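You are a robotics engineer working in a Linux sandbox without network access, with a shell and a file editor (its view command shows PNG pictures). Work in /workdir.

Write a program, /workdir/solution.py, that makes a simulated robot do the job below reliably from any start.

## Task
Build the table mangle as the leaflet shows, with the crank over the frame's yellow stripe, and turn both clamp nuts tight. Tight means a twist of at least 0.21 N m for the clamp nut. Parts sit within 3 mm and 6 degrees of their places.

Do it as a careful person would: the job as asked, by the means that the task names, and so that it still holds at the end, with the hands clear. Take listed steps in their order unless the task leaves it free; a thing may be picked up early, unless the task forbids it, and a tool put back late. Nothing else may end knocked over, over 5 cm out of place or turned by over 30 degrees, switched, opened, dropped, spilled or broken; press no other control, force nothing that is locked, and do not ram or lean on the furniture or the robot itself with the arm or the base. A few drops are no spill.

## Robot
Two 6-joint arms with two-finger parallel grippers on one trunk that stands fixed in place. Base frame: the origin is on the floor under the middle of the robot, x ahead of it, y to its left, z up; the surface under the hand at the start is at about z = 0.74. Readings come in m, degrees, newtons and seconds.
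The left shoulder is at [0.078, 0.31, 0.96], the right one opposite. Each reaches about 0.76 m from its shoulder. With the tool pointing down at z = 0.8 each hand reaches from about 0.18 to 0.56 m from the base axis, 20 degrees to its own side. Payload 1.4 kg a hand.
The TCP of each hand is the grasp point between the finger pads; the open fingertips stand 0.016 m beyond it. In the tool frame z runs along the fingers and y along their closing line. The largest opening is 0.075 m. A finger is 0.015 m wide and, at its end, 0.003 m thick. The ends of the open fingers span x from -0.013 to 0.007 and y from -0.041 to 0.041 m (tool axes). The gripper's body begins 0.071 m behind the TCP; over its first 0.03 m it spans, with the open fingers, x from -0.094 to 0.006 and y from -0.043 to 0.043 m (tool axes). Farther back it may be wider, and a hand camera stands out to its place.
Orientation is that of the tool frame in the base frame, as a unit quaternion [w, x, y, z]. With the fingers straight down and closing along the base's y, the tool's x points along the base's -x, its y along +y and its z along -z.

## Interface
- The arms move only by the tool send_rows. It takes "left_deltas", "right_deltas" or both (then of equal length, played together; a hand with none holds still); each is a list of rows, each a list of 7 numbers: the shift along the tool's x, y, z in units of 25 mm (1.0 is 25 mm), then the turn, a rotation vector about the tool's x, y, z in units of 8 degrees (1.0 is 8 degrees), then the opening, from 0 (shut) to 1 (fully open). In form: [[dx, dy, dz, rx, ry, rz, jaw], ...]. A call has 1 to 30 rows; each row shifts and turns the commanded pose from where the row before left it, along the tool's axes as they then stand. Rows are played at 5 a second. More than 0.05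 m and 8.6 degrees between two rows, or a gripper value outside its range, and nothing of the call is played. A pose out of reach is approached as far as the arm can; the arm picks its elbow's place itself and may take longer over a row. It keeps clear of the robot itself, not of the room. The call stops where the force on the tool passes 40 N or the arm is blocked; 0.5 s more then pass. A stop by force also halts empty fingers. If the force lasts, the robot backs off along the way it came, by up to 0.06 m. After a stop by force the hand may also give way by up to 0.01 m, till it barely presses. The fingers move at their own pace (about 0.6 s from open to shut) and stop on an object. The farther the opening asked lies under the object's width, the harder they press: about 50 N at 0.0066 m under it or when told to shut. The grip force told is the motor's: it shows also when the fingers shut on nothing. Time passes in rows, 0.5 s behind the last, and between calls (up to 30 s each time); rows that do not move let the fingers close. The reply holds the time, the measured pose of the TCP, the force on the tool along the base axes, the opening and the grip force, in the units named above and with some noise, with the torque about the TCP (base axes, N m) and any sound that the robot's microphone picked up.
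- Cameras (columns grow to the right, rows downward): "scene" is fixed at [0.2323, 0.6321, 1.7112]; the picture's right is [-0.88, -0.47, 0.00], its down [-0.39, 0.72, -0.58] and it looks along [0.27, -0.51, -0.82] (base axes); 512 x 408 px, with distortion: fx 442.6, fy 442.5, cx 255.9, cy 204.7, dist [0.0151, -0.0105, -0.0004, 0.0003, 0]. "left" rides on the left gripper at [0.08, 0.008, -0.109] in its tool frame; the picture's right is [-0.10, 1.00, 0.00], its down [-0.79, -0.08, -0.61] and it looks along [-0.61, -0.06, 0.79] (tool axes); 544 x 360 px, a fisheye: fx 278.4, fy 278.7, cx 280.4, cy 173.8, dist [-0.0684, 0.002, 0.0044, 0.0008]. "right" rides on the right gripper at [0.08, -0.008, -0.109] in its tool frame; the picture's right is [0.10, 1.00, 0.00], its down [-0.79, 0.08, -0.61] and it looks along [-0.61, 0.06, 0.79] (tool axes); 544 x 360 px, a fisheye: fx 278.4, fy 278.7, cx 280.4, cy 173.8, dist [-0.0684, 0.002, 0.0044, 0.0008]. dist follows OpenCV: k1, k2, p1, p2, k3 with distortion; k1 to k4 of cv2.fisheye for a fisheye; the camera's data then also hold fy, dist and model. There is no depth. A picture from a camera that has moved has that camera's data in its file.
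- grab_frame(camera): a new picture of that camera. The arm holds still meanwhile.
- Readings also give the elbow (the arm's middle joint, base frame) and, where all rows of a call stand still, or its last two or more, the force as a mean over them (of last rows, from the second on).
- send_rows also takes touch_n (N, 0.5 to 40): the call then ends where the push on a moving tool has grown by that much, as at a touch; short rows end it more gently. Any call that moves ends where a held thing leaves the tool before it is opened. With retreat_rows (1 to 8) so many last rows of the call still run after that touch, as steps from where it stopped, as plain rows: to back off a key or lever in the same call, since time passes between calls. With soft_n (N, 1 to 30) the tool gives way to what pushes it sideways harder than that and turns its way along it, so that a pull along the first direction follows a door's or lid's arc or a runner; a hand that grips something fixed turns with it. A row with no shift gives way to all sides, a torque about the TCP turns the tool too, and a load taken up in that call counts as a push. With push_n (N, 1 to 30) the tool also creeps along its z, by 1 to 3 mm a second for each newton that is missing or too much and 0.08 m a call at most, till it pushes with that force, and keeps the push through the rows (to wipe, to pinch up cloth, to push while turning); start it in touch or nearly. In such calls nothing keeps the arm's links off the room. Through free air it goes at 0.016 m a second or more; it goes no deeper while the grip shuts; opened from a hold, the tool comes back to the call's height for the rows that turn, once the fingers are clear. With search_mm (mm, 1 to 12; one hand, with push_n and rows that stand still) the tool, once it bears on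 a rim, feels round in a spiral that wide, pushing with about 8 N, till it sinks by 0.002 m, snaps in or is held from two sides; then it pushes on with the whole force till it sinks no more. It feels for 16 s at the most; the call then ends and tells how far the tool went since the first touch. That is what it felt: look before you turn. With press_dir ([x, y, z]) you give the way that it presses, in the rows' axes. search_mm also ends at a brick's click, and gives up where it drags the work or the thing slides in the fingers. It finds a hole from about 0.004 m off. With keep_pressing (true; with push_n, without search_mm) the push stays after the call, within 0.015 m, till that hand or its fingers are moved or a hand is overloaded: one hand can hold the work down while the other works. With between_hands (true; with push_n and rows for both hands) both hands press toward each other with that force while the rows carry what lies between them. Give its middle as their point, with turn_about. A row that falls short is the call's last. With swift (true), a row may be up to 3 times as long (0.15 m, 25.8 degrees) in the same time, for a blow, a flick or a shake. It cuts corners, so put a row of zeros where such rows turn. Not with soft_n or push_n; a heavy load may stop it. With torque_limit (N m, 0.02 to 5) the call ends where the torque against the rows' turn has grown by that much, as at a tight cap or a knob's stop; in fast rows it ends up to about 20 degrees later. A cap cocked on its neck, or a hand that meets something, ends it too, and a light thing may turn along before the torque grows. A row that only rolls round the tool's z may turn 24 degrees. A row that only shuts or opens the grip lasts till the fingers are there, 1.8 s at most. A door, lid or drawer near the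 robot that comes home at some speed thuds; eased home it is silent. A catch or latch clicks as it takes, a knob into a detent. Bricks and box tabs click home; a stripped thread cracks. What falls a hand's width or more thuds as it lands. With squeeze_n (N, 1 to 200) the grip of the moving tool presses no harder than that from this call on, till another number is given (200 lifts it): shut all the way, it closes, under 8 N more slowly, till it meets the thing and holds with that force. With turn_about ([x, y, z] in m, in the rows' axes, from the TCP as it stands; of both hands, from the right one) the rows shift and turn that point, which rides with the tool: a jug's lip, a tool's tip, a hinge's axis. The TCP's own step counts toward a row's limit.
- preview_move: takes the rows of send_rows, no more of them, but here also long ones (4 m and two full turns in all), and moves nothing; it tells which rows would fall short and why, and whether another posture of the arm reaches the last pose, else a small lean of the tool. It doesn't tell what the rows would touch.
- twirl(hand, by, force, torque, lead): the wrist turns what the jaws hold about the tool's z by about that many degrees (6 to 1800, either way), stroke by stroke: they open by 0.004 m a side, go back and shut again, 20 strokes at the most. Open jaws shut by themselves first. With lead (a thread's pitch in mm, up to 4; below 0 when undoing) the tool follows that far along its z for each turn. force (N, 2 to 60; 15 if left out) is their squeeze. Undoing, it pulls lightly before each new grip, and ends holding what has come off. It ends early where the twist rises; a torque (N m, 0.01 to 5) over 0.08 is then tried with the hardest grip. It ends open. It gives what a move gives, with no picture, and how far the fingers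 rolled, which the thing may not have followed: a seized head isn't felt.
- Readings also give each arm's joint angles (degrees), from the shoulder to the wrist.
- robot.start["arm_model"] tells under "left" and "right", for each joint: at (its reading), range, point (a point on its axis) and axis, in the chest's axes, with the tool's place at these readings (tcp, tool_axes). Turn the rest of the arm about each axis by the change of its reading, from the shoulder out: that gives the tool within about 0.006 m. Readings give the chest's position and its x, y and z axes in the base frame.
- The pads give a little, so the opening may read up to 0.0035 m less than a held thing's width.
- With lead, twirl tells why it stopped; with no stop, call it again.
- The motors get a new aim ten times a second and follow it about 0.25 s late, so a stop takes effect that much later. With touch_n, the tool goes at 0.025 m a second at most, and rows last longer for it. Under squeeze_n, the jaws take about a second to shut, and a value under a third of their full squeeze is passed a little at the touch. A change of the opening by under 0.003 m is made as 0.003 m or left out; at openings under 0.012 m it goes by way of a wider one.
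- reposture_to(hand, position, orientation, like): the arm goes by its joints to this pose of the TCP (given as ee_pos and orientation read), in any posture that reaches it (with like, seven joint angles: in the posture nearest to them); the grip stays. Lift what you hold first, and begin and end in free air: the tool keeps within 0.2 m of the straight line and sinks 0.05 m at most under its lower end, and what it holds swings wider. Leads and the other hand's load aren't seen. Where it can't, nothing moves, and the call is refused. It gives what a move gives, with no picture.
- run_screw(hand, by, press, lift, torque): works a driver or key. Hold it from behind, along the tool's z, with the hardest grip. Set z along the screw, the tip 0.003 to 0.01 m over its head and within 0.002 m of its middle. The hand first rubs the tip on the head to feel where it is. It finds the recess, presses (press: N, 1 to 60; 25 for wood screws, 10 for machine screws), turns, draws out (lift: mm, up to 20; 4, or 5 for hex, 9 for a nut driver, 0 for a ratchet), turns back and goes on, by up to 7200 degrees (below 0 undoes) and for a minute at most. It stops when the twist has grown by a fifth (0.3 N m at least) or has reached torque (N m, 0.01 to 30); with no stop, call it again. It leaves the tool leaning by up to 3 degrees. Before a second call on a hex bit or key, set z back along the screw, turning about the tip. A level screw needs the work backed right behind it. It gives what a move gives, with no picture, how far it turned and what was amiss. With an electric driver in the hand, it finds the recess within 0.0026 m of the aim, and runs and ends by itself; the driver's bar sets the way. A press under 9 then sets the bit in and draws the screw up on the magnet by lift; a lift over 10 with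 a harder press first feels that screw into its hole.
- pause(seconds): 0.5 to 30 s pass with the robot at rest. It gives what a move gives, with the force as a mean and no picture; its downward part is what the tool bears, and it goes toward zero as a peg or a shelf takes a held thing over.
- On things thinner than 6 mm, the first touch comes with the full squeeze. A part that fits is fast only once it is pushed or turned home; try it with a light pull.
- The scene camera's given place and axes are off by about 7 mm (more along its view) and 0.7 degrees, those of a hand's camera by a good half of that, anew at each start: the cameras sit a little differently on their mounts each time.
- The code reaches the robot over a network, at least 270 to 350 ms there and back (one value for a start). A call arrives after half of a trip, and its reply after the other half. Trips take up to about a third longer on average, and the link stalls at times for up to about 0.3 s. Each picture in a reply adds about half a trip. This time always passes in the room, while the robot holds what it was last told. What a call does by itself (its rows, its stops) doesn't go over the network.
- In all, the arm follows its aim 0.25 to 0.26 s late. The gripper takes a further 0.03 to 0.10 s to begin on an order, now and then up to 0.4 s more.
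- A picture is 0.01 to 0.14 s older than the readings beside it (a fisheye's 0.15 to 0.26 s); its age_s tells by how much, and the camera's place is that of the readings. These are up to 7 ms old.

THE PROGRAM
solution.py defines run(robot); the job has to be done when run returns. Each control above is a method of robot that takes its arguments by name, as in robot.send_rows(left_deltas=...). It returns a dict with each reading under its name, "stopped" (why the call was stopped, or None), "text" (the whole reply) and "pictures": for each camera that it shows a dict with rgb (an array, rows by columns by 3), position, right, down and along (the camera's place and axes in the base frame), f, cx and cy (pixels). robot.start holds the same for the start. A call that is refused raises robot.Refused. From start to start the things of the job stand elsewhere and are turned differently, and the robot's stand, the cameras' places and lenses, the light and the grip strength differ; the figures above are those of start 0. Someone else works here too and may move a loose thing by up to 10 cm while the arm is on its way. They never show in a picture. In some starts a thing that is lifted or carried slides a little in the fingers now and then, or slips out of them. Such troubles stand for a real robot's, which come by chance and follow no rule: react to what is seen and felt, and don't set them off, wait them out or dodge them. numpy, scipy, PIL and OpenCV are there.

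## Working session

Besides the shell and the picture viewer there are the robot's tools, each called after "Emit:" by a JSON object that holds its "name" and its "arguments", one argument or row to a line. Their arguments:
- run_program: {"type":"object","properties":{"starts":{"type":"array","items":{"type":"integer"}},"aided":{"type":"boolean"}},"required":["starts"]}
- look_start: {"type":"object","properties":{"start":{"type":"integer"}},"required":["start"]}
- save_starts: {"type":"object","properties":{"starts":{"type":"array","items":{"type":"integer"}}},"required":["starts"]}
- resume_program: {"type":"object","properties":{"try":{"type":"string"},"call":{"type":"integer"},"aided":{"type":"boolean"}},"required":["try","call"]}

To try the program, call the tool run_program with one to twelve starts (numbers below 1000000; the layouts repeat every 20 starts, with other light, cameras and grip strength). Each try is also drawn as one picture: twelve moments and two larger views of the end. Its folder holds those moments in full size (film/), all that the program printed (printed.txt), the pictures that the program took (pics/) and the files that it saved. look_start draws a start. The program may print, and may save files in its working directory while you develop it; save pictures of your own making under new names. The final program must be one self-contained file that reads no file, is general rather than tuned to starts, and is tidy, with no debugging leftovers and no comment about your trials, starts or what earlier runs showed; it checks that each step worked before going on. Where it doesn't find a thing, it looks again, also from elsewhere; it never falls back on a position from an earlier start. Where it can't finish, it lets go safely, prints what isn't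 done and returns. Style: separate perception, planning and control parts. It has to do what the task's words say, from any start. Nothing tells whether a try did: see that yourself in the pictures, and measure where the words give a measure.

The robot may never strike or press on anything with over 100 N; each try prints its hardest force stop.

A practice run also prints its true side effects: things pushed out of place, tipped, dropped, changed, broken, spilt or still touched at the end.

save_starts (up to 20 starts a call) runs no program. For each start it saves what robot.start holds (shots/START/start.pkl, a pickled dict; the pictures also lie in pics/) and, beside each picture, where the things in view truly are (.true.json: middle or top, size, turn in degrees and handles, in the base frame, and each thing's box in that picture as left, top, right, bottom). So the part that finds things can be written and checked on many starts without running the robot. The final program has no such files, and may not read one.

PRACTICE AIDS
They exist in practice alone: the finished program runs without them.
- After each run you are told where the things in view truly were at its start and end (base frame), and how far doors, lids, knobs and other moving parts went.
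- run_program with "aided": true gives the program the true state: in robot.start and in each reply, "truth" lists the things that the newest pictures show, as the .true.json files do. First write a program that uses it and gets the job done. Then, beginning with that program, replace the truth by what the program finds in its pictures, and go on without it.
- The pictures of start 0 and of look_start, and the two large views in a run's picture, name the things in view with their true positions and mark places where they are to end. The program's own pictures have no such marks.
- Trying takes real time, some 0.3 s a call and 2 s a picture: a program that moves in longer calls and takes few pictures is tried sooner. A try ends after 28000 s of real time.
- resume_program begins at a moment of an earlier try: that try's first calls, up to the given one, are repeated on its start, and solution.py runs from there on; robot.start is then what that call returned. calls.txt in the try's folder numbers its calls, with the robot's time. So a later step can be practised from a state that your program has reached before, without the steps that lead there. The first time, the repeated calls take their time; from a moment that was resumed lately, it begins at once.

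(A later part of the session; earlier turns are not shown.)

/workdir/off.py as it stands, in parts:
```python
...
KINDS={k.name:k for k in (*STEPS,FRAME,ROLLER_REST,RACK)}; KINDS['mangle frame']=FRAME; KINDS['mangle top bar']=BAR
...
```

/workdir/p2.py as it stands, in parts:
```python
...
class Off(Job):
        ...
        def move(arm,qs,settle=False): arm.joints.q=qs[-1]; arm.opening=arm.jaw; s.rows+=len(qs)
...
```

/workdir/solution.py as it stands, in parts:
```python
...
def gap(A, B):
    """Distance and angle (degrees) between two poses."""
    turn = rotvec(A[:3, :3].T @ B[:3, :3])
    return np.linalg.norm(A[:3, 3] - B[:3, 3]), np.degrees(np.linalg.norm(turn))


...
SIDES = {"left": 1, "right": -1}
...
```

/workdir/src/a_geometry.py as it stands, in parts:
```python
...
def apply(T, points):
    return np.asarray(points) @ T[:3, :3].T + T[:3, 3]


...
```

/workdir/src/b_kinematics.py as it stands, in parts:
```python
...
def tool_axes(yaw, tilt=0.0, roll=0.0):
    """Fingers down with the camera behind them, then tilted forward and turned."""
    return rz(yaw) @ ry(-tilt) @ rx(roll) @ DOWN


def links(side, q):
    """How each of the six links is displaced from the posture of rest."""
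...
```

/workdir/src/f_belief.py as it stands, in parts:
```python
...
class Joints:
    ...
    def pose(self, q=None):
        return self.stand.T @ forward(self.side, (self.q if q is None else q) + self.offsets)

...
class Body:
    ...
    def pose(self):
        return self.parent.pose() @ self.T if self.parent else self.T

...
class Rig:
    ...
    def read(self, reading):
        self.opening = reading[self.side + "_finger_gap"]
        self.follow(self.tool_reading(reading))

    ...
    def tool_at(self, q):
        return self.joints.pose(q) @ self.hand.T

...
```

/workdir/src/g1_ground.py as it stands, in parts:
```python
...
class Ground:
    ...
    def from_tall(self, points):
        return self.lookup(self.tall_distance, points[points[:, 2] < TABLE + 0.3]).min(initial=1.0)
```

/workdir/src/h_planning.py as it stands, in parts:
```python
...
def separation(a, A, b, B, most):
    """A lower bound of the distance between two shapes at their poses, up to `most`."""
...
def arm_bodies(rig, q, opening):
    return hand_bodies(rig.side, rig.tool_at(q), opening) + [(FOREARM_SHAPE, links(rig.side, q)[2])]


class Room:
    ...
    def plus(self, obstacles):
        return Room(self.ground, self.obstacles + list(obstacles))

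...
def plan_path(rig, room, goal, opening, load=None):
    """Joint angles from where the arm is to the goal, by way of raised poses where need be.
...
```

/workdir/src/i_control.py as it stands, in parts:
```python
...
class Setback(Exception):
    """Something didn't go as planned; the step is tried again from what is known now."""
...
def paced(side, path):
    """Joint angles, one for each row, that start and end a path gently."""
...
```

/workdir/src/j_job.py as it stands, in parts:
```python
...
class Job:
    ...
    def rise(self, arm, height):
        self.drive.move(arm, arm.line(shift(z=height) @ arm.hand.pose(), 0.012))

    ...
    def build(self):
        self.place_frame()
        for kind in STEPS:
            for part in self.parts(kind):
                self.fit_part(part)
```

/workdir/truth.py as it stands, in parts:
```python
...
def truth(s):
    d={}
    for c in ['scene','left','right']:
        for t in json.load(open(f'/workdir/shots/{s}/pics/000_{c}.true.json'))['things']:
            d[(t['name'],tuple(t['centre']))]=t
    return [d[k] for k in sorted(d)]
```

```bash
cd /workdir; cat src/i_control.py src/j_job.py
```

```text
# ======================================================================================
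# Control: soft joints with friction, driven through rows
# ======================================================================================

STIFFNESS = np.array([75, 75, 75, 9.5, 9.5, 9.5])
DEAD_BAND = np.array([0.35, 0.55, 0.55, 0.4, 0.4, 0.4])
DITHER = DEAD_BAND * [1, 1, -1, 1, -1, 1]
FULL_OPENING = 0.075


class Setback(Exception):
    """Something didn't go as planned; the step is tried again from what is known now."""


class Arm(Rig):
    """An arm with the joint angles that it was last ordered to, and what it holds."""

    def __init__(self, belief, side, reading):
        super().__init__(belief, side, reading)
        self.order, self.jaw, self.held = self.joints.q.copy(), self.opening, None

    def order_for(self, q, force=(0, 0, 0), bearing=1.0):
        """The order under which the arm stands at q, bears its load and exerts the force."""
        H = forward(self.side, q)
        torque = joint_twists(self.side, q, H[:3, 3])[:3].T @ force
        if self.held:
            middle = (H @ self.held.T)[:3, 3]
            torque += joint_twists(self.side, q, middle)[2] * self.held.kind.weight * bearing
        return q + np.degrees(torque / STIFFNESS)

    def aim(self, H):
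        q = self.joints_for(H)
        if joint_room(q) < 0.5:
            raise Setback("a pose is out of reach")
        return q

    def line(self, H, step, start=None):
        """Joint angles along the straight line to a pose."""
        start = self.hand.pose() if start is None else start
        distance, angle = gap(start, H)
        shares = np.linspace(0, 1, int((distance + 4 * MM * angle) / step) + 2)[1:]
        return [self.aim(blend(start, H, share)) for share in shares]

    def rows(self, orders):
        poses = [forward(self.side, q) for q in (self.order, *orders)]
        steps = [inv(a) @ b for a, b in zip(poses, poses[1:])]
        return [[*map(float, np.r_[T[:3, 3] / 0.025, np.degrees(rotvec(T[:3, :3])) / 8,
                                   np.clip(self.jaw / FULL_OPENING, 0, 1)])] for T in steps]

    def in_steps(self, orders):
        """The orders, with more between those that lie too far apart for one row."""
        fine = []
        for a, b in zip([self.order, *orders], orders):
            distance, angle = gap(forward(self.side, a), forward(self.side, b))
            fine += list(np.linspace(a, b, int(max(distance / 0.044, angle / 7.8)) + 2)[1:])
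        return fine


def paced(side, path):
    """Joint angles, one for each row, that start and end a path gently."""
    fine = np.vstack([np.linspace(a, b, 12, endpoint=False) for a, b in zip(path, path[1:])] + [path[-1]])
    poses = [forward(side, q) for q in fine]
    rows = np.cumsum([0] + [max(*np.divide(gap(a, b), (0.03, 5.5)), 1e-6) for a, b in zip(poses, poses[1:])])
    time = np.linspace(0, 1, int(rows[-1]) + 3)[1:]
    along = rows[-1] * (time - 0.35 * np.sin(2 * np.pi * time) / (2 * np.pi))
    return list(np.array([np.interp(along, rows, angles) for angles in fine.T]).T)


def dithered(orders, size=1.5):
    """A fine tremble keeps the joints from sticking."""
    return [q + DITHER * a * (-1) ** n for n, (q, a) in enumerate(zip(orders, np.ones(len(orders)) * size))]


def fading(q, rows=14, size=2.6):
    return dithered([q] * rows, np.linspace(size, 0.8, rows)) + [q]


class Drive:
    """Sends orders to the arms and keeps their readings."""

    def __init__(self, robot, arms):
        self.robot, self.arms, self.reply = robot, arms, robot.start

    def play(self, orders, **options):
        """Plays lists of orders of equal length, one for each moving arm. Returns why it stopped."""
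        if len(orders) == 1:
            orders = {arm: arm.in_steps(qs) for arm, qs in orders.items()}
        for first in range(0, len(next(iter(orders.values()))), 30):
            batch = {arm: qs[first:first + 30] for arm, qs in orders.items()}
            self.reply = self.robot.send_rows(**{arm.side + "_deltas": arm.rows(qs) for arm, qs in batch.items()},
                                              **options)
            for arm in self.arms:
                arm.read(self.reply)
            for arm, qs in batch.items():
                arm.order = arm.order_for(arm.joints.q) if self.reply["stopped"] else qs[-1]
            if self.reply["stopped"]:
                return self.reply["stopped"]
        return None

    def move(self, arm, qs, settle=False):
        """Moves through free air. Where the arm comes to rest also shows what its order truly is."""
        orders = [arm.order_for(q) for q in qs]
        stopped = self.play({arm: orders + (fading(orders[-1]) if settle else [])})
        if stopped:
            raise Setback(f"the {arm.side} arm was stopped: {stopped}")
        lead = arm.order - arm.order_for(arm.joints.q)
        arm.order = arm.order - (0.75 * lead if settle else lead - np.clip(lead, -1.5 * DEAD_BAND, 1.5 * DEAD_BAND))

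    def align(self, arm, H, points, tolerance, tries=5):
        """Brings the tool to H, till these points of it lie within the tolerance of their places."""
        for _ in range(tries):
            miss = (apply(arm.hand.pose(), points) - apply(H, points)) * [1, 1, 0.6]
            if np.linalg.norm(miss, axis=1).max() < tolerance:
                return
            self.move(arm, arm.line(H, 0.008), settle=True)

    def set_jaws(self, openings, **options):
        for arm, opening in openings.items():
            arm.jaw = opening
        self.play({arm: [arm.order] * 3 for arm in openings}, **options)

    def relax(self, *arms):
        """Takes the strain off arms that grip something which stands by itself."""
        self.play({arm: list(np.linspace(arm.order, arm.order_for(arm.joints.q, bearing=0), 6)[1:]) for arm in arms})


# ======================================================================================
# The job
# ======================================================================================

# Where the left camera looks from, and its tool's yaw and tilt; the right one mirrors them.
SURVEY_VIEWS = [((0.22, 0.30, 1.12), -35, -5), ((0.27, 0.12, 1.11), -10, 0), ((0.33, 0.24, 1.11), -85, -10),
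                ((0.44, 0.38, 1.07), -70, 10), ((0.26, 0.30, 1.10), 45, -5), ((0.20, 0.38, 1.12), 0, -10)]


def seated(kind, T, seat):
    """The pose at the seat that is nearest to T among those that are as good as the seat itself."""
    if kind.spin is None:
        ways = [seat @ turn for _, turn in variants(kind)]
        return min(ways, key=lambda way: gap(way, T)[1])
    have, want = T[:3, kind.spin], seat[:3, kind.spin]
    if kind.reversible and have @ want < 0:
        want = -want
    swing = np.cross(have, want)
    return pose(rot(unit(swing) * math.atan2(np.linalg.norm(swing), have @ want)) @ T[:3, :3], seat[:3, 3])


def ends_of(kind):
    return np.array([[kind.ends, 0, 0], [-kind.ends, 0, 0]])


class Job:
    def __init__(self, robot):
        belief = Belief()
        self.arms = [Arm(belief, side, robot.start) for side in SIDES]
        self.drive, self.sight = Drive(robot, self.arms), Sight(robot, belief, self.arms)

    # ---- what is where ----------------------------------------------------------------

    @property
    def frame(self):
        return self.sight.frame

    def parts(self, *kinds):
        return [thing for thing in self.sight.things if thing.kind in kinds]

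    def room(self, *without):
        return Room(self.sight.ground,
                    [thing.body for thing in self.sight.things if thing not in without and not thing.lost])

    def seat_room(self, kind, F):
        """The frame at F with the parts that go in before this kind."""
        before = STEPS[:STEPS.index(kind)]
        return Room(self.sight.ground, [(FRAME.shape, F)] + [(k.shape, F @ seat) for k in before for seat in k.seats])

    def share_out_seats(self, F):
        for kind in STEPS:
            parts = sorted(self.parts(kind), key=lambda part: part.pose()[1, 3])
            for part, seat in zip(parts, sorted(kind.seats, key=lambda seat: (F @ seat)[1, 3] - 0.5 * (F @ seat)[0, 3])):
                part.seat = seat

    # ---- moving about -----------------------------------------------------------------

    def other(self, arm):
        return self.arms[1 - self.arms.index(arm)]

    def travel(self, arm, H, settle=False):
        """Goes to a pose round whatever is in the way."""
        goal, other = arm.aim(H), self.other(arm)
        for _ in range(2):
            room = self.room(arm.held).plus(arm_bodies(other, other.joints.q, other.opening) +
                                            [(UPPER_ARM_SHAPE, links(other.side, other.joints.q)[1])])
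            load = arm.held and (arm.held.kind.shape, arm.held.T)
            path = plan_path(arm, room, goal, max(arm.opening, arm.jaw), load)
            if path:
                return self.drive.move(arm, paced(arm.side, path), settle)
            if not self.withdraw(other):
                break
        raise Setback(f"no way for the {arm.side} arm")

    def withdraw(self, arm):
        """Takes an idle arm out of the way. Returns whether it had to move."""
        rest = pose(tool_axes(0, 0), (0.27, 0.4 * SIDES[arm.side], 1.02))
        away = gap(arm.hand.pose(), rest)[0] > 0.08 and not arm.held
        if away:
            self.travel(arm, rest)
        return away

    def rise(self, arm, height):
        self.drive.move(arm, arm.line(shift(z=height) @ arm.hand.pose(), 0.012))

    # ---- taking and leaving parts -----------------------------------------------------

    def take(self, arm, part, planned):
        kind, before = part.kind, part.pose()
        hold = inv(upright(kind, before)) @ planned
        self.withdraw(self.other(arm))
        arm.jaw = kind.width + PLAY_TO_TAKE
        self.travel(arm, shift(z=HOVER) @ planned, settle=True)
        if not self.sight.spot(self.sight.look(arm), part, lying(kind, before, 6, 6)):
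            part.lost = True
            raise Setback(f"a {kind.name} isn't where it was")
        H = upright(kind, part.pose()) @ hold
        if np.any(np.greater(gap(H, planned), (0.008, 10))):
            raise Setback(f"a {kind.name} has moved")
        self.drive.move(arm, arm.line(H, 0.006, shift(z=HOVER) @ H), settle=True)
        self.drive.align(arm, H, np.zeros((1, 3)), 1.3 * MM, tries=2)
        if gap(arm.hand.pose(), H)[0] > 4 * MM:
            raise Setback(f"the fingers didn't get round a {kind.name}")
        self.drive.set_jaws({arm: 0.0}, squeeze_n=kind.squeeze)
        if abs(arm.opening - kind.width + MM) > 4 * MM:
            raise Setback(f"the fingers didn't close on a {kind.name}")
        part.hand_over(arm.hand, np.zeros((6, 6)))
        part.T[1, 3] = 0
        part.loosen(self.grip_doubt(part, 0.6, 1.5))
        arm.held = part
        self.rise(arm, HOVER)

    @staticmethod
    def grip_doubt(part, millimetres, degrees):
        return in_own_axes(part.kind, part.T[:3, :3].T, spread(millimetres, degrees))

    def check_held(self, arm, watcher=None):
        """Sees how the part sits in the fingers."""
        part = arm.held
        part.loosen(self.grip_doubt(part, 0.25, 0.3))
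        if arm.opening < part.kind.width - 6 * MM:
            raise Setback(f"a {part.kind.name} slipped out")
        if not self.sight.spot(self.sight.look(watcher or arm), part, self.grip_doubt(part, 4, 7)) and not watcher:
            raise Setback(f"a {part.kind.name} isn't seen in the fingers")

    def let_go(self, arm, parent, rise):
        part = arm.held
        self.drive.relax(arm)
        arm.held = None
        self.drive.set_jaws({arm: part.kind.width + PLAY_TO_LEAVE})
        T = part.pose()
        part.put(parent, inv(parent.pose()) @ T if parent else T,
                 in_own_axes(part.kind, np.eye(3), spread(1.5, np.array([2, 1, 1]) if part.kind.ends > 0.05 else 2.5)))
        self.rise(arm, rise)

    def set_down(self, arm, transfer):
        """Leaves the part on the table."""
        part, spot = arm.held, transfer.site.T
        self.travel(arm, shift(z=HOVER) @ transfer.leave)
        self.check_held(arm)
        T = seated(part.kind, transfer.leave @ part.T, spot)
        T[2, 3] += TABLE - apply(T, part.kind.shape.corners)[:, 2].min()
        self.lower(arm, T @ inv(part.T), 0.004)
        self.let_go(arm, None, HOVER)
        T = seated(part.kind, part.pose(), pose(rz(heading(part.pose())), (*part.pose()[:2, 3], spot[2, 3])))
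        part.put(None, T, lying(part.kind, T, 2, 3))
        part.lost = not self.sight.spot(self.sight.look(arm), part, lying(part.kind, T, 6, 8))

    def lower(self, arm, H, step):
        """Goes straight down to H, and a little further so that the part bears lightly."""
        height = arm.hand.pose()[2, 3] - H[2, 3]
        qs = arm.line(shift(z=-3 * MM) @ H, step, shift(z=height) @ H)
        bearing = np.clip(np.arange(len(qs))[::-1] / 3, 0, 1)
        orders = [arm.order_for(q, bearing=share) for q, share in zip(qs, bearing)]
        stopped = self.drive.play({arm: dithered(orders) + fading(orders[-1], 8, 2.0)})
        if stopped:
            raise Setback(f"the {arm.side} arm was stopped: {stopped}")

    def offset_from_seat(self, part):
        """How far each end of the part is from its place: sideways and upward."""
        T = inv(self.frame.pose()) @ part.pose()
        miss = apply(T, ends_of(part.kind)) - apply(seated(part.kind, T, part.seat), ends_of(part.kind))
        return np.linalg.norm(miss[:, :2], axis=1).max(), miss[:, 2].max()

    def bring_over(self, arm, transfer):
        """Lines the part up just above where it goes in. Returns the tool's pose with it seated."""
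        part, kind = arm.held, arm.held.kind
        entry = kind.entry - part.seat[2, 3]
        for _ in range(3):
            self.check_held(arm)
            H = seated(kind, transfer.leave @ part.T, self.frame.pose() @ part.seat) @ inv(part.T)
            sideways, height = self.offset_from_seat(part)
            if sideways < 0.8 * MM and height < entry + 6 * MM:
                break
            self.drive.align(arm, shift(z=entry + 3.5 * MM) @ H, apply(part.T, ends_of(kind)), 0.7 * MM)
        return H

    def insert(self, arm, transfer):
        """Lowers the part into its seat, and tries again if it catches."""
        part, kind = arm.held, arm.held.kind
        above = shift(z=transfer.site.rise) @ transfer.leave
        self.travel(arm, above, settle=True)
        for _ in range(5):
            self.lower(arm, self.bring_over(arm, transfer), 0.002)
            self.frame.loosen(lying(FRAME, self.frame.T, 0.2, 0.05))
            self.check_held(arm)
            sideways, height = self.offset_from_seat(part)
            if sideways < 2.8 * MM and height < 2.5 * MM:
                self.let_go(arm, self.frame, transfer.site.rise + 0.015)
                self.sight.spot(self.sight.look(arm), part)
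                return
            self.rise(arm, above[2, 3] - arm.hand.pose()[2, 3])
        raise Setback(f"a {kind.name} doesn't go in")

    # ---- the frame --------------------------------------------------------------------

    def pull(self, pull):
        """Slides the frame by its wings."""
        arms = list(pull.grips)
        for arm in self.arms:
            self.withdraw(arm)
        for arm, G in pull.grips.items():
            arm.jaw = WING_PLAY
            self.travel(arm, shift(z=HOVER) @ self.frame.pose() @ G, settle=True)
            self.sight.look(arm)
            self.drive.move(arm, arm.line(self.frame.pose() @ G, 0.008), settle=True)
        self.drive.set_jaws({arm: 0.0 for arm in arms}, squeeze_n=200)
        if all(abs(arm.opening - 0.012) < 4 * MM for arm in arms):
            self.haul(pull)
        self.drive.set_jaws({arm: WING_PLAY for arm in arms})
        for arm in arms:
            self.rise(arm, HOVER)
        for arm in arms:
            picture = self.sight.look(arm)
            self.sight.spot(picture, self.frame, lying(FRAME, self.frame.T, 12, 6))

    def haul(self, pull):
        grips = {arm: inv(self.frame.pose()) @ arm.hand.pose() for arm in pull.grips}
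        poses = [T for a, b in zip(pull.poses, pull.poses[1:]) for T in (blend(a, b, 0.5), b)]
        for force in (8, 11, 14, 18):
            orders = {}
            for arm, G in grips.items():
                ahead = unit((poses[-1] @ G)[:3, 3] - arm.hand.pose()[:3, 3])
                qs = [arm.order_for(arm.aim(F @ G), force * ahead + 4 * UP) for F in poses]
                orders[arm] = list(np.linspace(arm.order, qs[0], 8)[1:]) + qs
            stopped = self.drive.play(orders)
            behind = max(gap(arm.hand.pose(), poses[-1] @ G)[0] for arm, G in grips.items())
            poses = poses[-1:]
            if stopped or behind < 0.008:
                break
        self.drive.relax(*grips)
        hands = np.array([arm.hand.pose()[:3, 3] - (poses[-1] @ G)[:3, 3] for arm, G in grips.items()])
        T = shift(*hands.mean(0)[:2]) @ poses[-1]
        self.frame.put(None, T, lying(FRAME, T, 6, 3 if len(grips) > 1 else 8))

    def carry(self, part, transfer):
        self.take(transfer.rig, part, transfer.take)
        self.set_down(transfer.rig, transfer)

    def clear_the_way(self, pulls):
        """Puts each small part where the frame won't pass and from where it can go straight in."""
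        F = pulls[-1].poses[-1] if pulls else self.frame.pose()
        swept = [(FRAME.shape, T) for pull in pulls for T in pull.poses] + [(CRANK_ROOM, F)]
        spare = Ground.distances(~Ground.footprint(swept))
        self.share_out_seats(F)
        for part in sorted(self.parts(BLOCK, SPRING, NUT), key=lambda part: part.pose()[0, 3]):
            kind, later = part.kind, self.room(part).plus([(FRAME.shape, F), (CRANK_ROOM, F)])
            seat = seat_site(kind, F, part.seat, self.seat_room(kind, F))
            straight = direct(self.arms, Site(kind, part.pose(), later), seat)
            if straight and straight.cost < 8 and Ground.lookup(spare, part.pose()[:2, 3]) > kind.shape.radius + 0.01:
                continue
            route = plan_route(self.arms, Site(kind, part.pose(), self.room(part)), [seat], later, swept)
            if not route:
                raise Setback(f"no place for a {kind.name}")
            for transfer in route[:-1]:
                self.carry(part, transfer)

    def place_frame(self):
        for _ in range(6):
            pulls = plan_pulls(self.arms, self.frame.pose(), self.room(self.frame, *self.parts(BLOCK, SPRING, NUT)))
            self.clear_the_way(pulls)
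            if not pulls:
                return
            self.pull(pulls[0])

    # ---- the steps --------------------------------------------------------------------

    def fit_part(self, part):
        kind = part.kind
        for _ in range(4):
            seat = seat_site(kind, self.frame.pose(), part.seat, self.seat_room(kind, self.frame.pose()))
            route = plan_route(self.arms, Site(kind, part.pose(), self.room(part)), [seat])
            if not route:
                raise Setback(f"no way to bring a {kind.name}")
            if len(route) == 1:
                self.take(route[0].rig, part, route[0].take)
                return self.insert(route[0].rig, route[0])
            self.carry(part, route[0])

    def build(self):
        self.place_frame()
        for kind in STEPS:
            for part in self.parts(kind):
                self.fit_part(part)
```

```bash
cd /workdir; cat lib.py off.py p2.py; cat src/x_base.py src/x_params.py; cat solution.py | head -60
```

```text
import pickle,time,sys,glob
for f in sorted(glob.glob('/workdir/src/[a-w]*_*.py'))+['/workdir/src/x_params.py']: exec(compile(open(f).read(),f,'exec'))
from picl import *
np.set_printoptions(precision=2,suppress=True,linewidth=170)
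def draw(pic,items,s=3,box=None,gamma=.8,others=(),r=12):
    im=(255*(pic.rgb/255)**gamma).astype(np.uint8)
    im=cv2.resize(im,None,fx=s,fy=s,interpolation=cv2.INTER_CUBIC)
    for k,(shape,T) in enumerate(items):
        o=Outline(pic,shape,T,[x for j,x in enumerate(items) if j!=k]+list(others),every=2)
        for p,c in zip(o.pixels,o.crease): cv2.circle(im,tuple(np.round(((p+.5)*s-.5)*16).astype(int).tolist()),r,(0,255,255) if c else (255,0,255),-1,cv2.LINE_AA,4)
    if box is not None:
        box=np.maximum(np.array(box,int),0); im=im[box[1]*s:box[3]*s,box[0]*s:box[2]*s]
    return im
def around(pic,shape,T,m=10):
    p=pic.project(apply(T,shape.corners)); return np.r_[p.min(0)-m,p.max(0)+m]
def tcp(rd,side):
    q=rd[side+'_orientation']; return pose(Rotation.from_quat([*q[1:],q[0]]).as_matrix(),rd[side+'_ee_pos'])
import inspect
from scipy.spatial import cKDTree
def sample_index(shape):
    rows=[]; base=0
    for s in shape.solids:
        for a,b,_,_ in s.edges:
            L=np.linalg.norm(b-a)
            if L>0.5*MM:
                n=int(np.ceil(L/(1.5*MM))); ia=base+np.argmin(np.linalg.norm(s.points-a,axis=1)); ib=base+np.argmin(np.linalg.norm(s.points-b,axis=1))
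                rows+=[(ia,ib,(k+.5)/n) for k in range(n)]
        base+=len(s.points)
    return np.array(rows)
def refine(fn,views,free,iters=4,par=None,reach=3,slack=0.8,crease=None,pw=.3):
    """views: dicts pic,T0,cov,x,others,kw"""
    d={k:v.default for k,v in inspect.signature(fn).parameters.items()}; d.update(par or {})
    for it in range(iters):
        cache={}; H=np.eye(len(free))*pw; g=np.zeros(len(free)); sc=[]
        for v in views:
            kw=v.get('kw',{}); key=tuple(kw.items())
            if key not in cache:
                S=fn(**{**d,**kw}); idx=sample_index(S); D=[]
                for k in free:
                    c=(fn(**{**d,**kw,k:d[k]+0.01}).corners-S.corners)/0.01
                    D.append(c[idx[:,0].astype(int)]*(1-idx[:,2:])+c[idx[:,1].astype(int)]*idx[:,2:])
                cache[key]=S,cKDTree(S.points),np.array(D)
            S,tree,D=cache[key]; pic=v['pic']; W=np.linalg.inv(v['cov']); x=v.setdefault('x',np.zeros(6)); T=v['T0']@screw(x)
            o=Outline(pic,S,T,v['others'],every=2)
            if len(o)<10: continue
            if crease is not None: o.weight[o.crease]=crease
            o.measure(pic,reach); J=np.einsum("na,nai->ni",o.across,o.flow(pic,T))
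            for _ in range(4):
                m,w=o.match(pic,T,slack); w=w*o.weight
                x+=np.linalg.solve(J.T@(J*w[:,None])+W,J.T@(w*m)-W@x); T=v['T0']@screw(x)
            v['T']=T; m,w=o.match(pic,T,slack); w=w*o.weight; sc.append(w.sum()/o.weight.sum()); v['sc']=sc[-1]
            Jp=np.einsum('knc,nc->nk',D[:,tree.query(o.points)[1]],J[:,:3])
            A=np.linalg.inv(J.T@(J*w[:,None])+W); B=J.T@(Jp*w[:,None])
            H+=Jp.T@(Jp*w[:,None])-B.T@A@B; g+=Jp.T@(w*m)-B.T@A@(J.T@(w*m)-W@x)
        x=np.linalg.solve(H,g)*1.3
        for k,dx in zip(free,x): d[k]=float(d[k]+np.clip(dx,-1.5,1.5))
        if it==iters-1: print(round(np.mean(sc),3),','.join(f'{k}={d[k]:.1f}' for k in free))
    return d
from lib import *
from truth import truth
KINDS={k.name:k for k in (*STEPS,FRAME,ROLLER_REST,RACK)}; KINDS['mangle frame']=FRAME; KINDS['mangle top bar']=BAR
def from_truth(t):
    k=KINDS.get(t['name']); c=np.array(t['centre'],float); R=rz(t['yaw'])
    if k is None: return None,None
    if k in(RACK,ROLLER_REST): return k,pose(R@rz(90),[*c[:2],.74])
    if k is CRANK_ROLLER: R=R@rx(-t['tilt']); return k,pose(R,c-R@[.0325,0,-.0196])
    if k is PRESSURE_ROLLER: return k,pose(R,c)
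    if k is BLOCK: R=R@rz(90)
    return k,pose(R,c-[0,0,(k.shape.high[2])/2])
def fake_ground(F):
    X,Y=np.mgrid[:Ground.CELLS[0],:Ground.CELLS[1]]*Ground.CELL+Ground.CORNER[:,None,None]; x,y=F[:2,3]
    tall=(X>x+.17)&(abs(Y-y)<.23)
    return Ground((X>x-.28)&(abs(Y-y)<.62)&(X<x+.3)&~tall,tall)
def world(s):
    d=pickle.load(open(f'shots/{s}/start.pkl','rb')); B=Belief(); rigs=[Rig(B,x,d) for x in SIDES]
    L=[from_truth(t) for t in truth(s)]; L=[l for l in L if l[0]]
    F=[T for k,T in L if k is FRAME][0]
    return rigs,L,F,fake_ground(F)
from off import *
import sys
class R: pass
class Off(Job):
    def __init__(s,st):
        r=R(); r.start=pickle.load(open(f'shots/{st}/start.pkl','rb')); super().__init__(r); s.log=[]
        for k,T in (from_truth(t) for t in truth(st)):
            if k: t=s.sight.add(k,T,np.zeros((6,6))); s.sight.frame=t if k is FRAME else s.sight.frame
        s.sight.ground=fake_ground(s.frame.T)
        def move(arm,qs,settle=False): arm.joints.q=qs[-1]; arm.opening=arm.jaw; s.rows+=len(qs)
        s.drive.move=move; s.rows=0
    def take(s,arm,part,H):
        s.withdraw(s.other(arm)); arm.jaw=part.kind.width+PLAY_TO_TAKE; s.travel(arm,shift(z=HOVER)@H); part.put(arm.hand,inv(H)@part.pose(),0); arm.held=part; arm.jaw=arm.opening=part.kind.width
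        s.log.append(arm.side[0]+':'+part.kind.name.split()[-1 if 'roller' not in part.kind.name else 0][:4]+f'{np.degrees(np.arccos(-H[2,2])):.0f}')
    def set_down(s,arm,t):
        s.travel(arm,shift(z=HOVER)@t.leave); p=arm.held; p.put(None,t.leave@p.T,0); arm.held=None; s.log[-1]+='>T'
    def insert(s,arm,t):
        s.travel(arm,shift(z=t.site.rise)@t.leave); p=arm.held; p.put(None,t.leave@p.T,0); arm.held=None; s.log[-1]+=f'({t.cost:.0f})'
    def pull(s,p):
        for arm in s.arms: s.withdraw(arm)
        for arm,G in p.grips.items(): arm.jaw=WING_PLAY; s.travel(arm,shift(z=HOVER)@s.frame.pose()@G)
        s.frame.T=p.poses[-1]
        for arm,G in p.grips.items(): arm.joints.q=arm.aim(shift(z=HOVER)@s.frame.pose()@G)
        s.log.append(f'PULL{len(p.grips)}{s.frame.T[:2,3]}{heading(s.frame.T):.0f}')
for st in map(int,sys.argv[1:]):
    j=Off(st); t0=time.time()
    try: j.build(); res='ok'
    except Setback as e: res='FAIL '+str(e)
    print(st,res,f'{time.time()-t0:.0f}s',j.rows,' '.join(j.log),flush=True)
import pickle, time
import numpy as np, cv2
from scipy.spatial.transform import Rotation
np.set_printoptions(precision=4,suppress=True,linewidth=170)

def rot(v): return Rotation.from_rotvec(np.asarray(v,float)).as_matrix()
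def rotvec(R): return Rotation.from_matrix(R).as_rotvec()
def rx(d): return rot([np.radians(d),0,0])
def ry(d): return rot([0,np.radians(d),0])
def rz(d): return rot([0,0,np.radians(d)])
def pose(R=np.eye(3),p=(0,0,0)):
    T=np.eye(4); T[:3,:3]=R; T[:3,3]=p; return T
def inv(T): return pose(T[:3,:3].T,-T[:3,:3].T@T[:3,3])
DOWN=np.diag([-1.,1,-1])
def tool(yaw,tilt=0,roll=0): return rz(yaw)@ry(-tilt)@rx(roll)@DOWN
def ik(side,T):
    """joint angles (deg) [q1,q2,q4,q5,q6,q7] in a right-handed convention and margin"""
    s=1 if side=='left' else -1
    R=T[:3,:3]; W=T[:3,3]+R@np.array([-0.044,0,-0.1663])-np.array([0.06,0.3*s,0.96])
    q1=np.degrees(np.arctan2(W[1],W[0])); Rl=rz(-q1)@R
    z=Rl[:,2]; q6=np.degrees(np.arcsin(np.clip(z[1],-1,1))); pitch=np.degrees(np.arctan2(-z[0],-z[2]))
    Rr=(ry(pitch)@rx(q6)).T@Rl@DOWN.T; q7=np.degrees(np.arctan2(Rr[1,0],Rr[0,0]))
    a=np.hypot(W[0],W[1])-0.02+0.074*np.sin(np.radians(pitch)); b=W[2]+0.074*np.cos(np.radians(pitch))
    l1,l2=0.264,np.hypot(0.245,0.06); d=np.hypot(a,b)
    c=(d*d-l1*l1-l2*l2)/(2*l1*l2)
    if c>1: return None,-(d-l1-l2)*1000
    e=np.arccos(c); q2=np.degrees(np.arctan2(a,b)-np.arctan2(l2*np.sin(e),l1+l2*np.cos(e)))
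    q4=np.degrees(e)+np.degrees(np.arctan2(0.06,0.245)); q5=180+pitch-q2-q4
    m=min(118-q2,q2+88,175-q4,np.degrees(e)-10,88-q5,q5+88,88-abs(q6),118-abs(q7))
    return np.array([q1,q2,q4,q5,q6,q7]),m
LOG=[]
class Arm:
    def __init__(s,robot,side):
        s.r=robot; s.side=side; s.jaw=1.0; s.take(robot.start); s.cmd=s.T.copy()
    def take(s,rep):
        s.rep=rep; q=rep[s.side+'_orientation']
        s.T=pose(Rotation.from_quat([*q[1:],q[0]]).as_matrix(),rep[s.side+'_ee_pos'])
    def rows(s,A,B,step=0.03,turn=6,jaw=None):
        jaw=s.jaw if jaw is None else jaw
        w=rotvec(A[:3,:3].T@B[:3,:3]); d=B[:3,3]-A[:3,3]
        n=max(1,int(np.ceil(max(np.linalg.norm(d)/step,np.degrees(np.linalg.norm(w))/turn))))
        return [[*((A[:3,:3]@rot(w*i/n)).T@d/n/0.025),*(np.degrees(w)/n/8),jaw] for i in range(n)]
    def send(s,rows,**kw):
        for i in range(0,len(rows),30):
            rep=s.r.send_rows(**{s.side+'_deltas':[[float(x) for x in r] for r in rows[i:i+30]]},**kw); s.take(rep)
            LOG.append(dict(kind='move',side=s.side,rep={k:v for k,v in rep.items() if k!='pictures'}))
            if rep['stopped']: print('STOP',rep['stopped']); break
        return rep
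    def go(s,T,frm=None,**kw):
        o={k:kw.pop(k) for k in ('step','turn','jaw') if k in kw}
        if 'jaw' in o: s.jaw=o['jaw']
        rep=s.send(s.rows(s.cmd if frm is None else frm,T,**o),**kw); s.cmd=T.copy()
        e=inv(T)@s.T
        print(s.side,'go',T[:3,3],'err mm',(s.T[:3,3]-T[:3,3])*1000,'deg',np.degrees(rotvec(s.T[:3,:3]@T[:3,:3].T)).round(2),'F',rep[s.side+'_ft_force'],'t',rep['time'])
        return rep
    def look(s,cam=None,tag=''):
        rep=s.r.grab_frame(camera=cam or s.side)
        LOG.append(dict(kind='pic',side=s.side,cam=cam or s.side,tag=tag,rep=rep,T=s.T.copy()))
        return rep
def save():
    pickle.dump(LOG,open('log.pkl','wb'))
CAM={'left':np.array([0.08,0.008,-0.109]),'right':np.array([0.08,-0.008,-0.109])}
def at_cam(side,R,c): return pose(R,np.array(c)-R@CAM[side])
def view(side,target,dist,yaw,tilt,a=20,roll=0):
    R=tool(yaw,tilt,roll); a=np.radians(a)
    d=R@np.array([-np.sin(a),0,np.cos(a)])
    return at_cam(side,R,np.array(target)-dist*d)
HULL=np.array([[x,y,z] for x,z in [(0.007,0.016),(-0.013,0.016),(0.006,-0.03),(-0.05,-0.03),(0.006,-0.071),(-0.094,-0.071),(-0.05,-0.071),(0.095,-0.1),(0.05,-0.1)] for y in(-0.043,0,0.043)])
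def clear(T,boxes):
    P=HULL@T[:3,:3].T+T[:3,3]; m=(P[:,2]-0.74).min()
    for b in boxes:
        q=np.abs((P-b['centre'])@rz(b['yaw']))-np.array(b['size'])/2
        m=min(m,np.linalg.norm(np.maximum(q,0),axis=1).min())
    return m
def truth_of(robot):
    return robot.start['truth']
def frame_p(hx=133.2,hy=72.4,bz=11.6,xc=110,ht=6.5,wy=77,wz=80.7,wt=76.1,wr=46.5,py=56.5,pz=93,pr=2.6,ty=22,tr=2.5,th=191,sy=13.3,sz=66.6,cy=29.2,tz=167.2,ch=2.2,cz=4.9,rx_=96,ry_=27.8,rw=2.5,rz_=16.2,y0=118.6,y1=132.9,yy=68.6):
    xi,xo=xc-ht,xc+ht
    s=[box((-hx,hx),(-hy,hy),(2,bz),"green"), box((y0,y1),(-yy,yy),(bz,bz+0.2),"yellow")]
    for a in (1,-1):
        xs=(a*xi,a*xo)
        s.append(box(xs,(-cy,cy),(bz,sz),"green"))
        s.append(rod(2,(tz,th),tr,"steel",(a*xc,a*ty)))
        s.append(box((-rx_-rw,rx_+rw),(a*ry_,a*(ry_+rw)),(bz,rz_),"green"))
        s.append(box((a*rx_,a*(rx_+rw)),(-ry_,ry_),(bz,rz_),"green"))
        for b in (1,-1):
            s.append(plate(xs,[(b*sy,sz),(b*cy,sz),(b*cy,tz),(b*(sy+ch),tz),(b*sy,tz-cz)],"green"))
            s.append(plate(xs,[(b*cy,wr),(b*wy,wt),(b*wy,wz),(b*cy,wz)],"green"))
            s.append(rod(2,(wz,pz),pr,"steel",(a*xc,b*py)))
    return Shape(s)

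def hand_p(gap=75,m=1,z0=15,z1=-9,z2=-50,t0=3,t1=7.5,t2=20.5,xf0=6,xf1=6,xf2=7,xb0=-5.6,xb1=-22,xb2=-58,c0=0,c1=0,c2=2.5,rl=34.8,rz0=-66,zb=15):
    s=[]
    rings=[(z0,xf0,xb0,c0,t0,zb),(z1,xf1,xb1,c1,t1,z1),(z2,xf2,xb2,c2,t2,z2),(-70,xf2,-94,c2,25,-70)]
    for a in (1,-1):
        R=[[(x,a*(gap/2+y),zz) for x,zz in ((f,z),(b,zk)) for y in (c,t)] for z,f,b,c,t,zk in rings]
        for u,v,p in zip(R,R[1:],("finger","finger","bulk")): s.append(Solid(u+v,p))
    s.append(box((-20,xf2),(m*(gap/2-rl),m*(gap/2+5)),(-72,rz0),"finger"))
    s.append(box((-88,0),(-47,47),(-98,-71),"bulk"))
    return Shape(s)
def roller_p(L=93,cr=15,c2=13.5,cl=102,br=12,bl=120,R=20,crank=False,sl=134,sr=4,al=138,aw=6,ab=6,ae=58,hr=7,hz=52,hl=180):
    s=[rod(0,(-L,L),R,"cream" if crank else "grey",sides=24)]
    for a in(1,-1): s+=[Solid(np.vstack([rod(0,(a*L,),cr,"steel",raw=1),rod(0,(a*cl,),c2,"steel",raw=1)]),"steel"),rod(0,(a*cl,a*bl),br,"brass")]
    if crank: s+=[rod(0,(bl,sl),sr,"steel",sides=12),box((sl,al),(-aw,aw),(-ae,ab),"steel"),rod(0,(al,hl),hr,"handle",(0,-hz),sides=12)]
    return Shape(s)
_rod=rod
def rod(axis,ends,radius,paint,at=(0,0),sides=16,raw=0):
    if not raw: return _rod(axis,ends,radius,paint,at,sides)
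    return _rod(axis,(ends[0],ends[0]+1),radius,paint,at,sides).points[:sides]/MM
def pan_p(X=94.5,Y=26.5,x=90,y=22,H=20,t=2,f=2):
    s=[box((-x,x),(-y,y),(0,f),"zinc")]
    for a in(1,-1):
        s.append(Solid([(b*(u-d),a*(v-d),z) for b in(1,-1) for d in(0,t) for u,v,z in((x,y,0),(X,Y,H))],"zinc"))
        s.append(Solid([(a*(u-d),b*(v-d),z) for b in(1,-1) for d in(0,t) for u,v,z in((x,y,0),(X,Y,H))],"zinc"))
    return Shape(s)
def bar_p(X=125,Y=30,H=10,rl=55,rw=7,rh=28,hx=111.5,hy=22,hr=3.5):
    return Shape([box((-X,X),(-Y,Y),(0,H),"green"),box((-rl,rl),(-rw,rw),(H,rh),"green"),hole(hr,H,(hx,hy)),hole(hr,H,(-hx,-hy))])
def board_p(X=122,Y=22,H=9,hx=111.5,hy=0,hr=3.8):
    return Shape([box((-X,X),(-Y,Y),(0,H),"pine"),hole(hr,H,(hx,hy)),hole(hr,H,(-hx,hy))])
def block_p(xo=13.1,xi=7.9,Y=17.2,y=12.5,H=17,pr=3.3,ph=25.3,ch=1.8,cz=3.4,z0=3.6,yb=11.7,zb=1.8,pt=2):
    s=[plate((-xi,xi),[(a*u,z) for a in(1,-1) for u,z in((yb,0),(y,zb),(y,H))],"white"),Solid(np.vstack([rod(2,(H,ph),pr,"white",sides=12).points,rod(2,(ph,27),pt,"white",sides=12).points])/MM,"white")]
    for a in(1,-1): s.append(Solid([(a*x,b*Y,z) for b in(1,-1) for x,z in((xo,z0),(xo,H),(xi,H),(xi,z0+cz),(xi+ch,z0))],"white"))
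    return Shape(s)
def spring_p(R=9,H=17,hr=4.3):
    return Shape([rod(2,(0,H),R,"red"),hole(hr,H)])
def nut_p(R=14.6,H=15,br=5,hr=3.2):
    return Shape([rod(2,(0,H),R,"black",sides=24),rod(2,(H-.1,H+.1),br,"brass"),hole(hr,H+.1)])
def rest_p(X=82,Y=63,H=6,px=62,pl=6,c=35,yi=20,yo=27,ph=28):
    s=[box((-X,X),(-Y,Y),(0,H),"brown")]
    for a in(1,-1):
        for b in(1,-1):
            for d in (1,-1): s.append(box((a*px-pl,a*px+pl),(b*c+d*yi,b*c+d*yo),(H,ph),"brown"))
    return Shape(s)
def rack_p(X=90,Y=115,H=6,px=70,pl=4,ph=14,ry_=115):
    return Shape([box((-X,X),(-Y,Y),(0,H),"brown")]+[box((a*px-pl,a*px+pl),(-ry_,ry_),(H,ph),"brown") for a in(1,-1)])
"""Builds the table mangle: drip pan, rollers, blocks, springs, boards, top bar and nuts.

Lengths are in metres and poses are 4 x 4 matrices; the shapes of the parts are in millimetres.
"""
import functools
import itertools
import math

import cv2
import numpy as np
from scipy.ndimage import gaussian_filter1d
from scipy.spatial import ConvexHull
from scipy.spatial.transform import Rotation

MM = 0.001
UP = np.array([0.0, 0.0, 1.0])


# ======================================================================================
# Geometry
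# ======================================================================================

def rot(vector):
    return cv2.Rodrigues(np.asarray(vector, float))[0]


def rotvec(R):
    return Rotation.from_matrix(R).as_rotvec()


def rx(degrees):
    return rot([np.radians(degrees), 0, 0])


def ry(degrees):
    return rot([0, np.radians(degrees), 0])


def rz(degrees):
    return rot([0, 0, np.radians(degrees)])


def pose(R=None, p=(0, 0, 0)):
    T = np.eye(4)
    if R is not None:
        T[:3, :3] = R
    T[:3, 3] = p
    return T


def shift(x=0.0, y=0.0, z=0.0):
    return pose(None, (x, y, z))


def inv(T):
    return pose(T[:3, :3].T, -T[:3, :3].T @ T[:3, 3])


def apply(T, points):
    return np.asarray(points) @ T[:3, :3].T + T[:3, 3]
```

```bash
cd /workdir; ls start0/pics shots/0 shots/0/pics runs/012_start5; cat truth.py picl.py; python - <<'E'
from truth import truth
for t in truth(0): print(t)
E
```

```text
runs/012_start5:
calls.txt
film
film.png
log.pkl
pics
printed.txt
solution.py

shots/0:
pics
start.pkl

shots/0/pics:
000_left.json
000_left.png
000_left.true.json
000_right.json
000_right.png
000_right.true.json
000_scene.json
000_scene.png
000_scene.true.json

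start0/pics:
000_left.json
000_left.png
000_right.json
000_right.png
000_scene.json
000_scene.png
import json
def truth(s):
    d={}
    for c in ['scene','left','right']:
        for t in json.load(open(f'/workdir/shots/{s}/pics/000_{c}.true.json'))['things']:
            d[(t['name'],tuple(t['centre']))]=t
    return [d[k] for k in sorted(d)]
import pickle, numpy as np
from PIL import Image, ImageDraw
def pics(run):
    return [e for e in pickle.load(open(f'/workdir/runs/{run}/log.pkl','rb')) if e['kind']=='pic']
def rgb(e): return e['rep']['pictures'][e['cam']]['rgb']
def montage(ims,cols,out,scale=1,labels=None):
    ims=[Image.fromarray(np.ascontiguousarray(i)) for i in ims]
    if scale!=1: ims=[i.resize((int(i.width*scale),int(i.height*scale)),Image.BICUBIC) for i in ims]
    w=max(i.width for i in ims); h=max(i.height for i in ims)
    M=Image.new('RGB',(w*cols,h*((len(ims)+cols-1)//cols)))
    for k,i in enumerate(ims):
        M.paste(i,((k%cols)*w,(k//cols)*h))
        if labels: ImageDraw.Draw(M).text(((k%cols)*w+3,(k//cols)*h+3),str(labels[k]),fill=(255,0,255),font_size=16)
    M.save(out)
def zoom(im,box,s,gamma=1.0,step=20):
    l,t,r,b=box; a=(255*(im[t:b,l:r]/255.)**gamma).astype(np.uint8)
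    I=Image.fromarray(a).resize(((r-l)*s,(b-t)*s),Image.BICUBIC); d=ImageDraw.Draw(I)
    for x in range((l//step+1)*step,r,step):
        X=(x-l+.5)*s; d.line([(X,0),(X,8)],fill=(255,0,255)); d.text((X+2,8),str(x),fill=(255,0,255))
        for y in range((t//step+1)*step,b,step): Y=(y-t+.5)*s; d.ellipse([X-1,Y-1,X+1,Y+1],fill=(255,0,255))
    for y in range((t//step+1)*step,b,step): Y=(y-t+.5)*s; d.text((2,Y-5),str(y),fill=(255,0,255))
    return np.array(I)
{'name': 'bearing block', 'centre': [0.343, 0.248, 0.753], 'size': [0.026, 0.034, 0.027], 'yaw': 43.0, 'tilt': 0, 'foot_top_z': [0.74, 0.767], 'box': [519, 94, 538, 122]}
{'name': 'bearing block', 'centre': [0.359, 0.038, 0.753], 'size': [0.026, 0.034, 0.027], 'yaw': -136.0, 'tilt': 0, 'foot_top_z': [0.74, 0.767], 'box': [442, 70, 470, 104]}
{'name': 'clamp nut', 'centre': [0.327, -0.163, 0.747], 'size': [0.03, 0.029, 0.015], 'yaw': -124.0, 'tilt': 0, 'foot_top_z': [0.74, 0.755], 'box': [320, 21, 347, 47]}
{'name': 'clamp nut', 'centre': [0.371, -0.098, 0.747], 'size': [0.03, 0.029, 0.015], 'yaw': -85.0, 'tilt': 0, 'foot_top_z': [0.74, 0.755], 'box': [363, 61, 389, 87]}
{'name': 'crank roller', 'centre': [0.548, 0.279, 0.759], 'size': [0.305, 0.04, 0.079], 'yaw': 8.0, 'tilt': 70, 'foot_top_z': [0.727, 0.792], 'box': [466, 125, 534, 236]}
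{'name': 'drip pan', 'centre': [0.616, 0.486, 0.75], 'size': [0.189, 0.053, 0.02], 'yaw': 22.0, 'tilt': 0, 'foot_top_z': [0.74, 0.76], 'box': [506, 182, 540, 236]}
{'name': 'feed board', 'centre': [0.499, -0.311, 0.758], 'size': [0.244, 0.044, 0.009], 'yaw': 12.0, 'tilt': 0, 'foot_top_z': [0.754, 0.763], 'box': [169, 59, 246, 208]}
{'name': 'feed board', 'centre': [0.515, -0.384, 0.758], 'size': [0.244, 0.044, 0.009], 'yaw': 12.0, 'tilt': 0, 'foot_top_z': [0.754, 0.763], 'box': [122, 68, 207, 209]}
{'name': 'mangle frame', 'centre': [0.555, 0.059, 0.836], 'size': [0.27, 0.156, 0.192], 'yaw': -93.0, 'tilt': 0, 'foot_top_z': [0.74, 0.932], 'box': [358, 139, 515, 287]}
{'name': 'mangle top bar', 'centre': [0.573, -0.191, 0.766], 'size': [0.25, 0.06, 0.028], 'yaw': 5.0, 'tilt': 5, 'foot_top_z': [0.74, 0.792], 'box': [268, 120, 315, 233]}
{'name': 'pressure roller', 'centre': [0.503, 0.362, 0.766], 'size': [0.24, 0.04, 0.04], 'yaw': 8.0, 'tilt': 0, 'foot_top_z': [0.746, 0.786], 'box': [502, 128, 548, 221]}
{'name': 'ribbed board', 'centre': [0.497, -0.301, 0.747], 'size': [0.23, 0.18, 0.014], 'yaw': -78.0, 'tilt': 0, 'foot_top_z': [0.74, 0.754], 'box': [134, 71, 297, 188]}
{'name': 'roller rest', 'centre': [0.508, 0.327, 0.754], 'size': [0.126, 0.164, 0.028], 'yaw': -82.0, 'tilt': 0, 'foot_top_z': [0.74, 0.768], 'box': [488, 140, 534, 211]}
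{'name': 'rubber spring', 'centre': [0.426, 0.033, 0.748], 'size': [0.019, 0.018, 0.017], 'yaw': 116.0, 'tilt': 0, 'foot_top_z': [0.74, 0.757], 'box': [432, 115, 448, 133]}
{'name': 'rubber spring', 'centre': [0.488, -0.118, 0.748], 'size': [0.019, 0.018, 0.017], 'yaw': -55.0, 'tilt': 0, 'foot_top_z': [0.74, 0.757], 'box': [338, 137, 352, 153]}
```

View /workdir/start0/pics/000_scene.png

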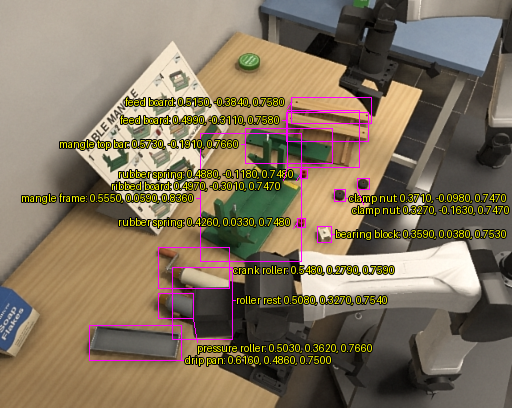

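```bash
cd /workdir; python - <<'E'
import re
s=open('src/j_job.py').read()
old=s[s.index("    def travel(self"):s.index("    def rise(self")]
new='''    def path_to(self, arm, H):
        other = self.other(arm)
        room = self.room(arm.held).plus(arm_bodies(other, other.joints.q, other.opening) +
                                        [(UPPER_ARM_SHAPE, links(other.side, other.joints.q)[1])])
        load = arm.held and (arm.held.kind.shape, arm.held.T)
        return plan_path(arm, room, arm.aim(H), max(arm.opening, arm.jaw), load)

    def travel(self, arm, H, settle=False):
        """Goes to a pose round whatever is in the way."""
        path = self.path_to(arm, H) or self.withdraw(self.other(arm)) and self.path_to(arm, H)
        if not path:
            raise Setback(f"no way for the {arm.side} arm")
        self.drive.move(arm, paced(arm.side, path), settle)

    def withdraw(self, arm):
        """Takes an idle arm out of the way. Returns whether it has moved."""
        rest = pose(tool_axes(0, 0), (0.27, 0.4 * SIDES[arm.side], 1.02))
        path = gap(arm.hand.pose(), rest)[0] > 0.08 and not arm.held and self.path_to(arm, rest)
        if path:
            self.drive.move(arm, paced(arm.side, path))
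        return bool(path)

'''
open('src/j_job.py','w').write(s.replace(old,new))
E
timeout 500 python p2.py 0 1 2>&1 | tail -n 25 | cut -c1-500
```

```text
0 FAIL no way for the left arm 13s 251 r:nut15>T l:bloc15>T l:nut15>T l:spri15>T r:spri15>T PULL2[0.38 0.03]-90 l:pan30
1 FAIL no way for the left arm 13s 377 r:spri15>T l:bloc30>T l:nut15>T r:nut30>T l:bloc15>T l:spri15>T PULL2[0.45 0.03]-90 l:pan45>T l:pan8
```

```bash
cd /workdir; sed -i 's/^for st in map(int,sys.argv\[1:\]):/for st in (map(int,sys.argv[1:]) if __name__=="__main__" else ()):/' p2.py; cat > p3.py <<'E'
from p2 import *
j=Off(int(sys.argv[1]))
orig=j.path_to
def why(room,movers):
    out=[]
    for i,(shape,T) in enumerate(movers):
        pts=apply(T,shape.corners)
        out.append((pts[:,2].min()-TABLE+.003,i,'table')); out.append((room.ground.from_tall(pts),i,'tall'))
        if shape is not FOREARM_SHAPE: out.append((separation(shape,T,TRUNK_SHAPE,np.eye(4),.05),i,'trunk'))
        for k,(o,P) in enumerate(room.obstacles):
            nm=[x.name for x in KINDS.values() if x.shape is o]
            out.append((separation(shape,T,o,P,.05),i,nm[0] if nm else f'ob{k}'))
    return [(round(a*1000,1),b,c) for a,b,c in sorted(out)[:4]]
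def path_to(arm,H):
    p=orig(arm,H)
    if not p:
        other=j.other(arm)
        room = j.room(arm.held).plus(arm_bodies(other, other.joints.q, other.opening) + [(UPPER_ARM_SHAPE, links(other.side, other.joints.q)[1])])
        op=max(arm.opening,arm.jaw)
        for nm,q in (('start',arm.joints.q),('goal',arm.aim(H))):
            m=arm_bodies(arm,q,op)
            if arm.held: m.append((arm.held.kind.shape,m[0][1]@arm.held.T))
            print('NOPATH',arm.side,nm,q,arm.tool_at(q)[:3,3],why(room,m))
    return p
j.path_to=path_to
try: j.build(); print('ok')
except Setback as e: print('FAIL',e)
print(' '.join(j.log))
E
timeout 500 python p3.py 0 2>&1 | tail -n 25 | cut -c1-400;  timeout 500 python p3.py 1 2>&1 | tail -n 25 | cut -c1-400
```

```text
NOPATH right start [ 52.68   3.27 136.81   8.69 -34.22 -42.84] [ 0.31 -0.08  0.86] [(np.float64(18.8), 0, 'frame'), (np.float64(44.3), 1, 'trunk'), (np.float64(45.4), 0, 'trunk'), (50.0, 0, 'bearing block')]
NOPATH right goal [-21.49   0.73  94.75  84.52   0.    21.49] [ 0.27 -0.4   1.02] [(50.0, 0, 'bearing block'), (50.0, 0, 'bearing block'), (50.0, 0, 'clamp nut'), (50.0, 0, 'clamp nut')]
NOPATH left start [18.16 61.03 53.77 35.25  1.92  3.32] [0.61 0.48 0.81] [(np.float64(32.6), 3, 'roller rest'), (np.float64(34.3), 3, 'pressure roller'), (np.float64(48.0), 3, 'table'), (np.float64(48.5), 0, 'roller rest')]
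NOPATH left goal [-34.4   33.04 107.92  20.97 -24.37 -51.67] [0.38 0.04 0.79] [(np.float64(4.4), 1, 'frame'), (np.float64(8.6), 3, 'frame'), (np.float64(14.6), 0, 'ob14'), (np.float64(15.2), 0, 'frame')]
NOPATH right start [ 52.68   3.27 136.81   8.69 -34.22 -42.84] [ 0.31 -0.08  0.86] [(np.float64(18.8), 0, 'frame'), (np.float64(44.3), 1, 'trunk'), (np.float64(45.4), 0, 'trunk'), (50.0, 0, 'bearing block')]
NOPATH right goal [-21.49   0.73  94.75  84.52   0.    21.49] [ 0.27 -0.4   1.02] [(50.0, 0, 'bearing block'), (50.0, 0, 'bearing block'), (50.0, 0, 'clamp nut'), (50.0, 0, 'clamp nut')]
FAIL no way for the left arm
r:nut15>T l:bloc15>T l:nut15>T l:spri15>T r:spri15>T PULL2[0.38 0.03]-90 l:pan30
NOPATH left start [34.58 60.07 52.35 63.02  6.58 55.16] [0.48 0.57 0.81] [(np.float64(33.3), 3, 'bearing block'), (np.float64(36.2), 3, 'clamp nut'), (np.float64(38.7), 0, 'clamp nut'), (np.float64(48.0), 3, 'table')]
NOPATH left goal [-38.12  58.37  59.56  57.11  -6.29 -51.61] [0.45 0.01 0.79] [(np.float64(1.6), 0, 'frame'), (np.float64(2.8), 1, 'frame'), (np.float64(8.6), 3, 'frame'), (np.float64(31.0), 3, 'table')]
FAIL no way for the left arm
r:spri15>T l:bloc30>T l:nut15>T r:nut30>T l:bloc15>T l:spri15>T PULL2[0.45 0.03]-90 l:pan45>T l:pan8
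```

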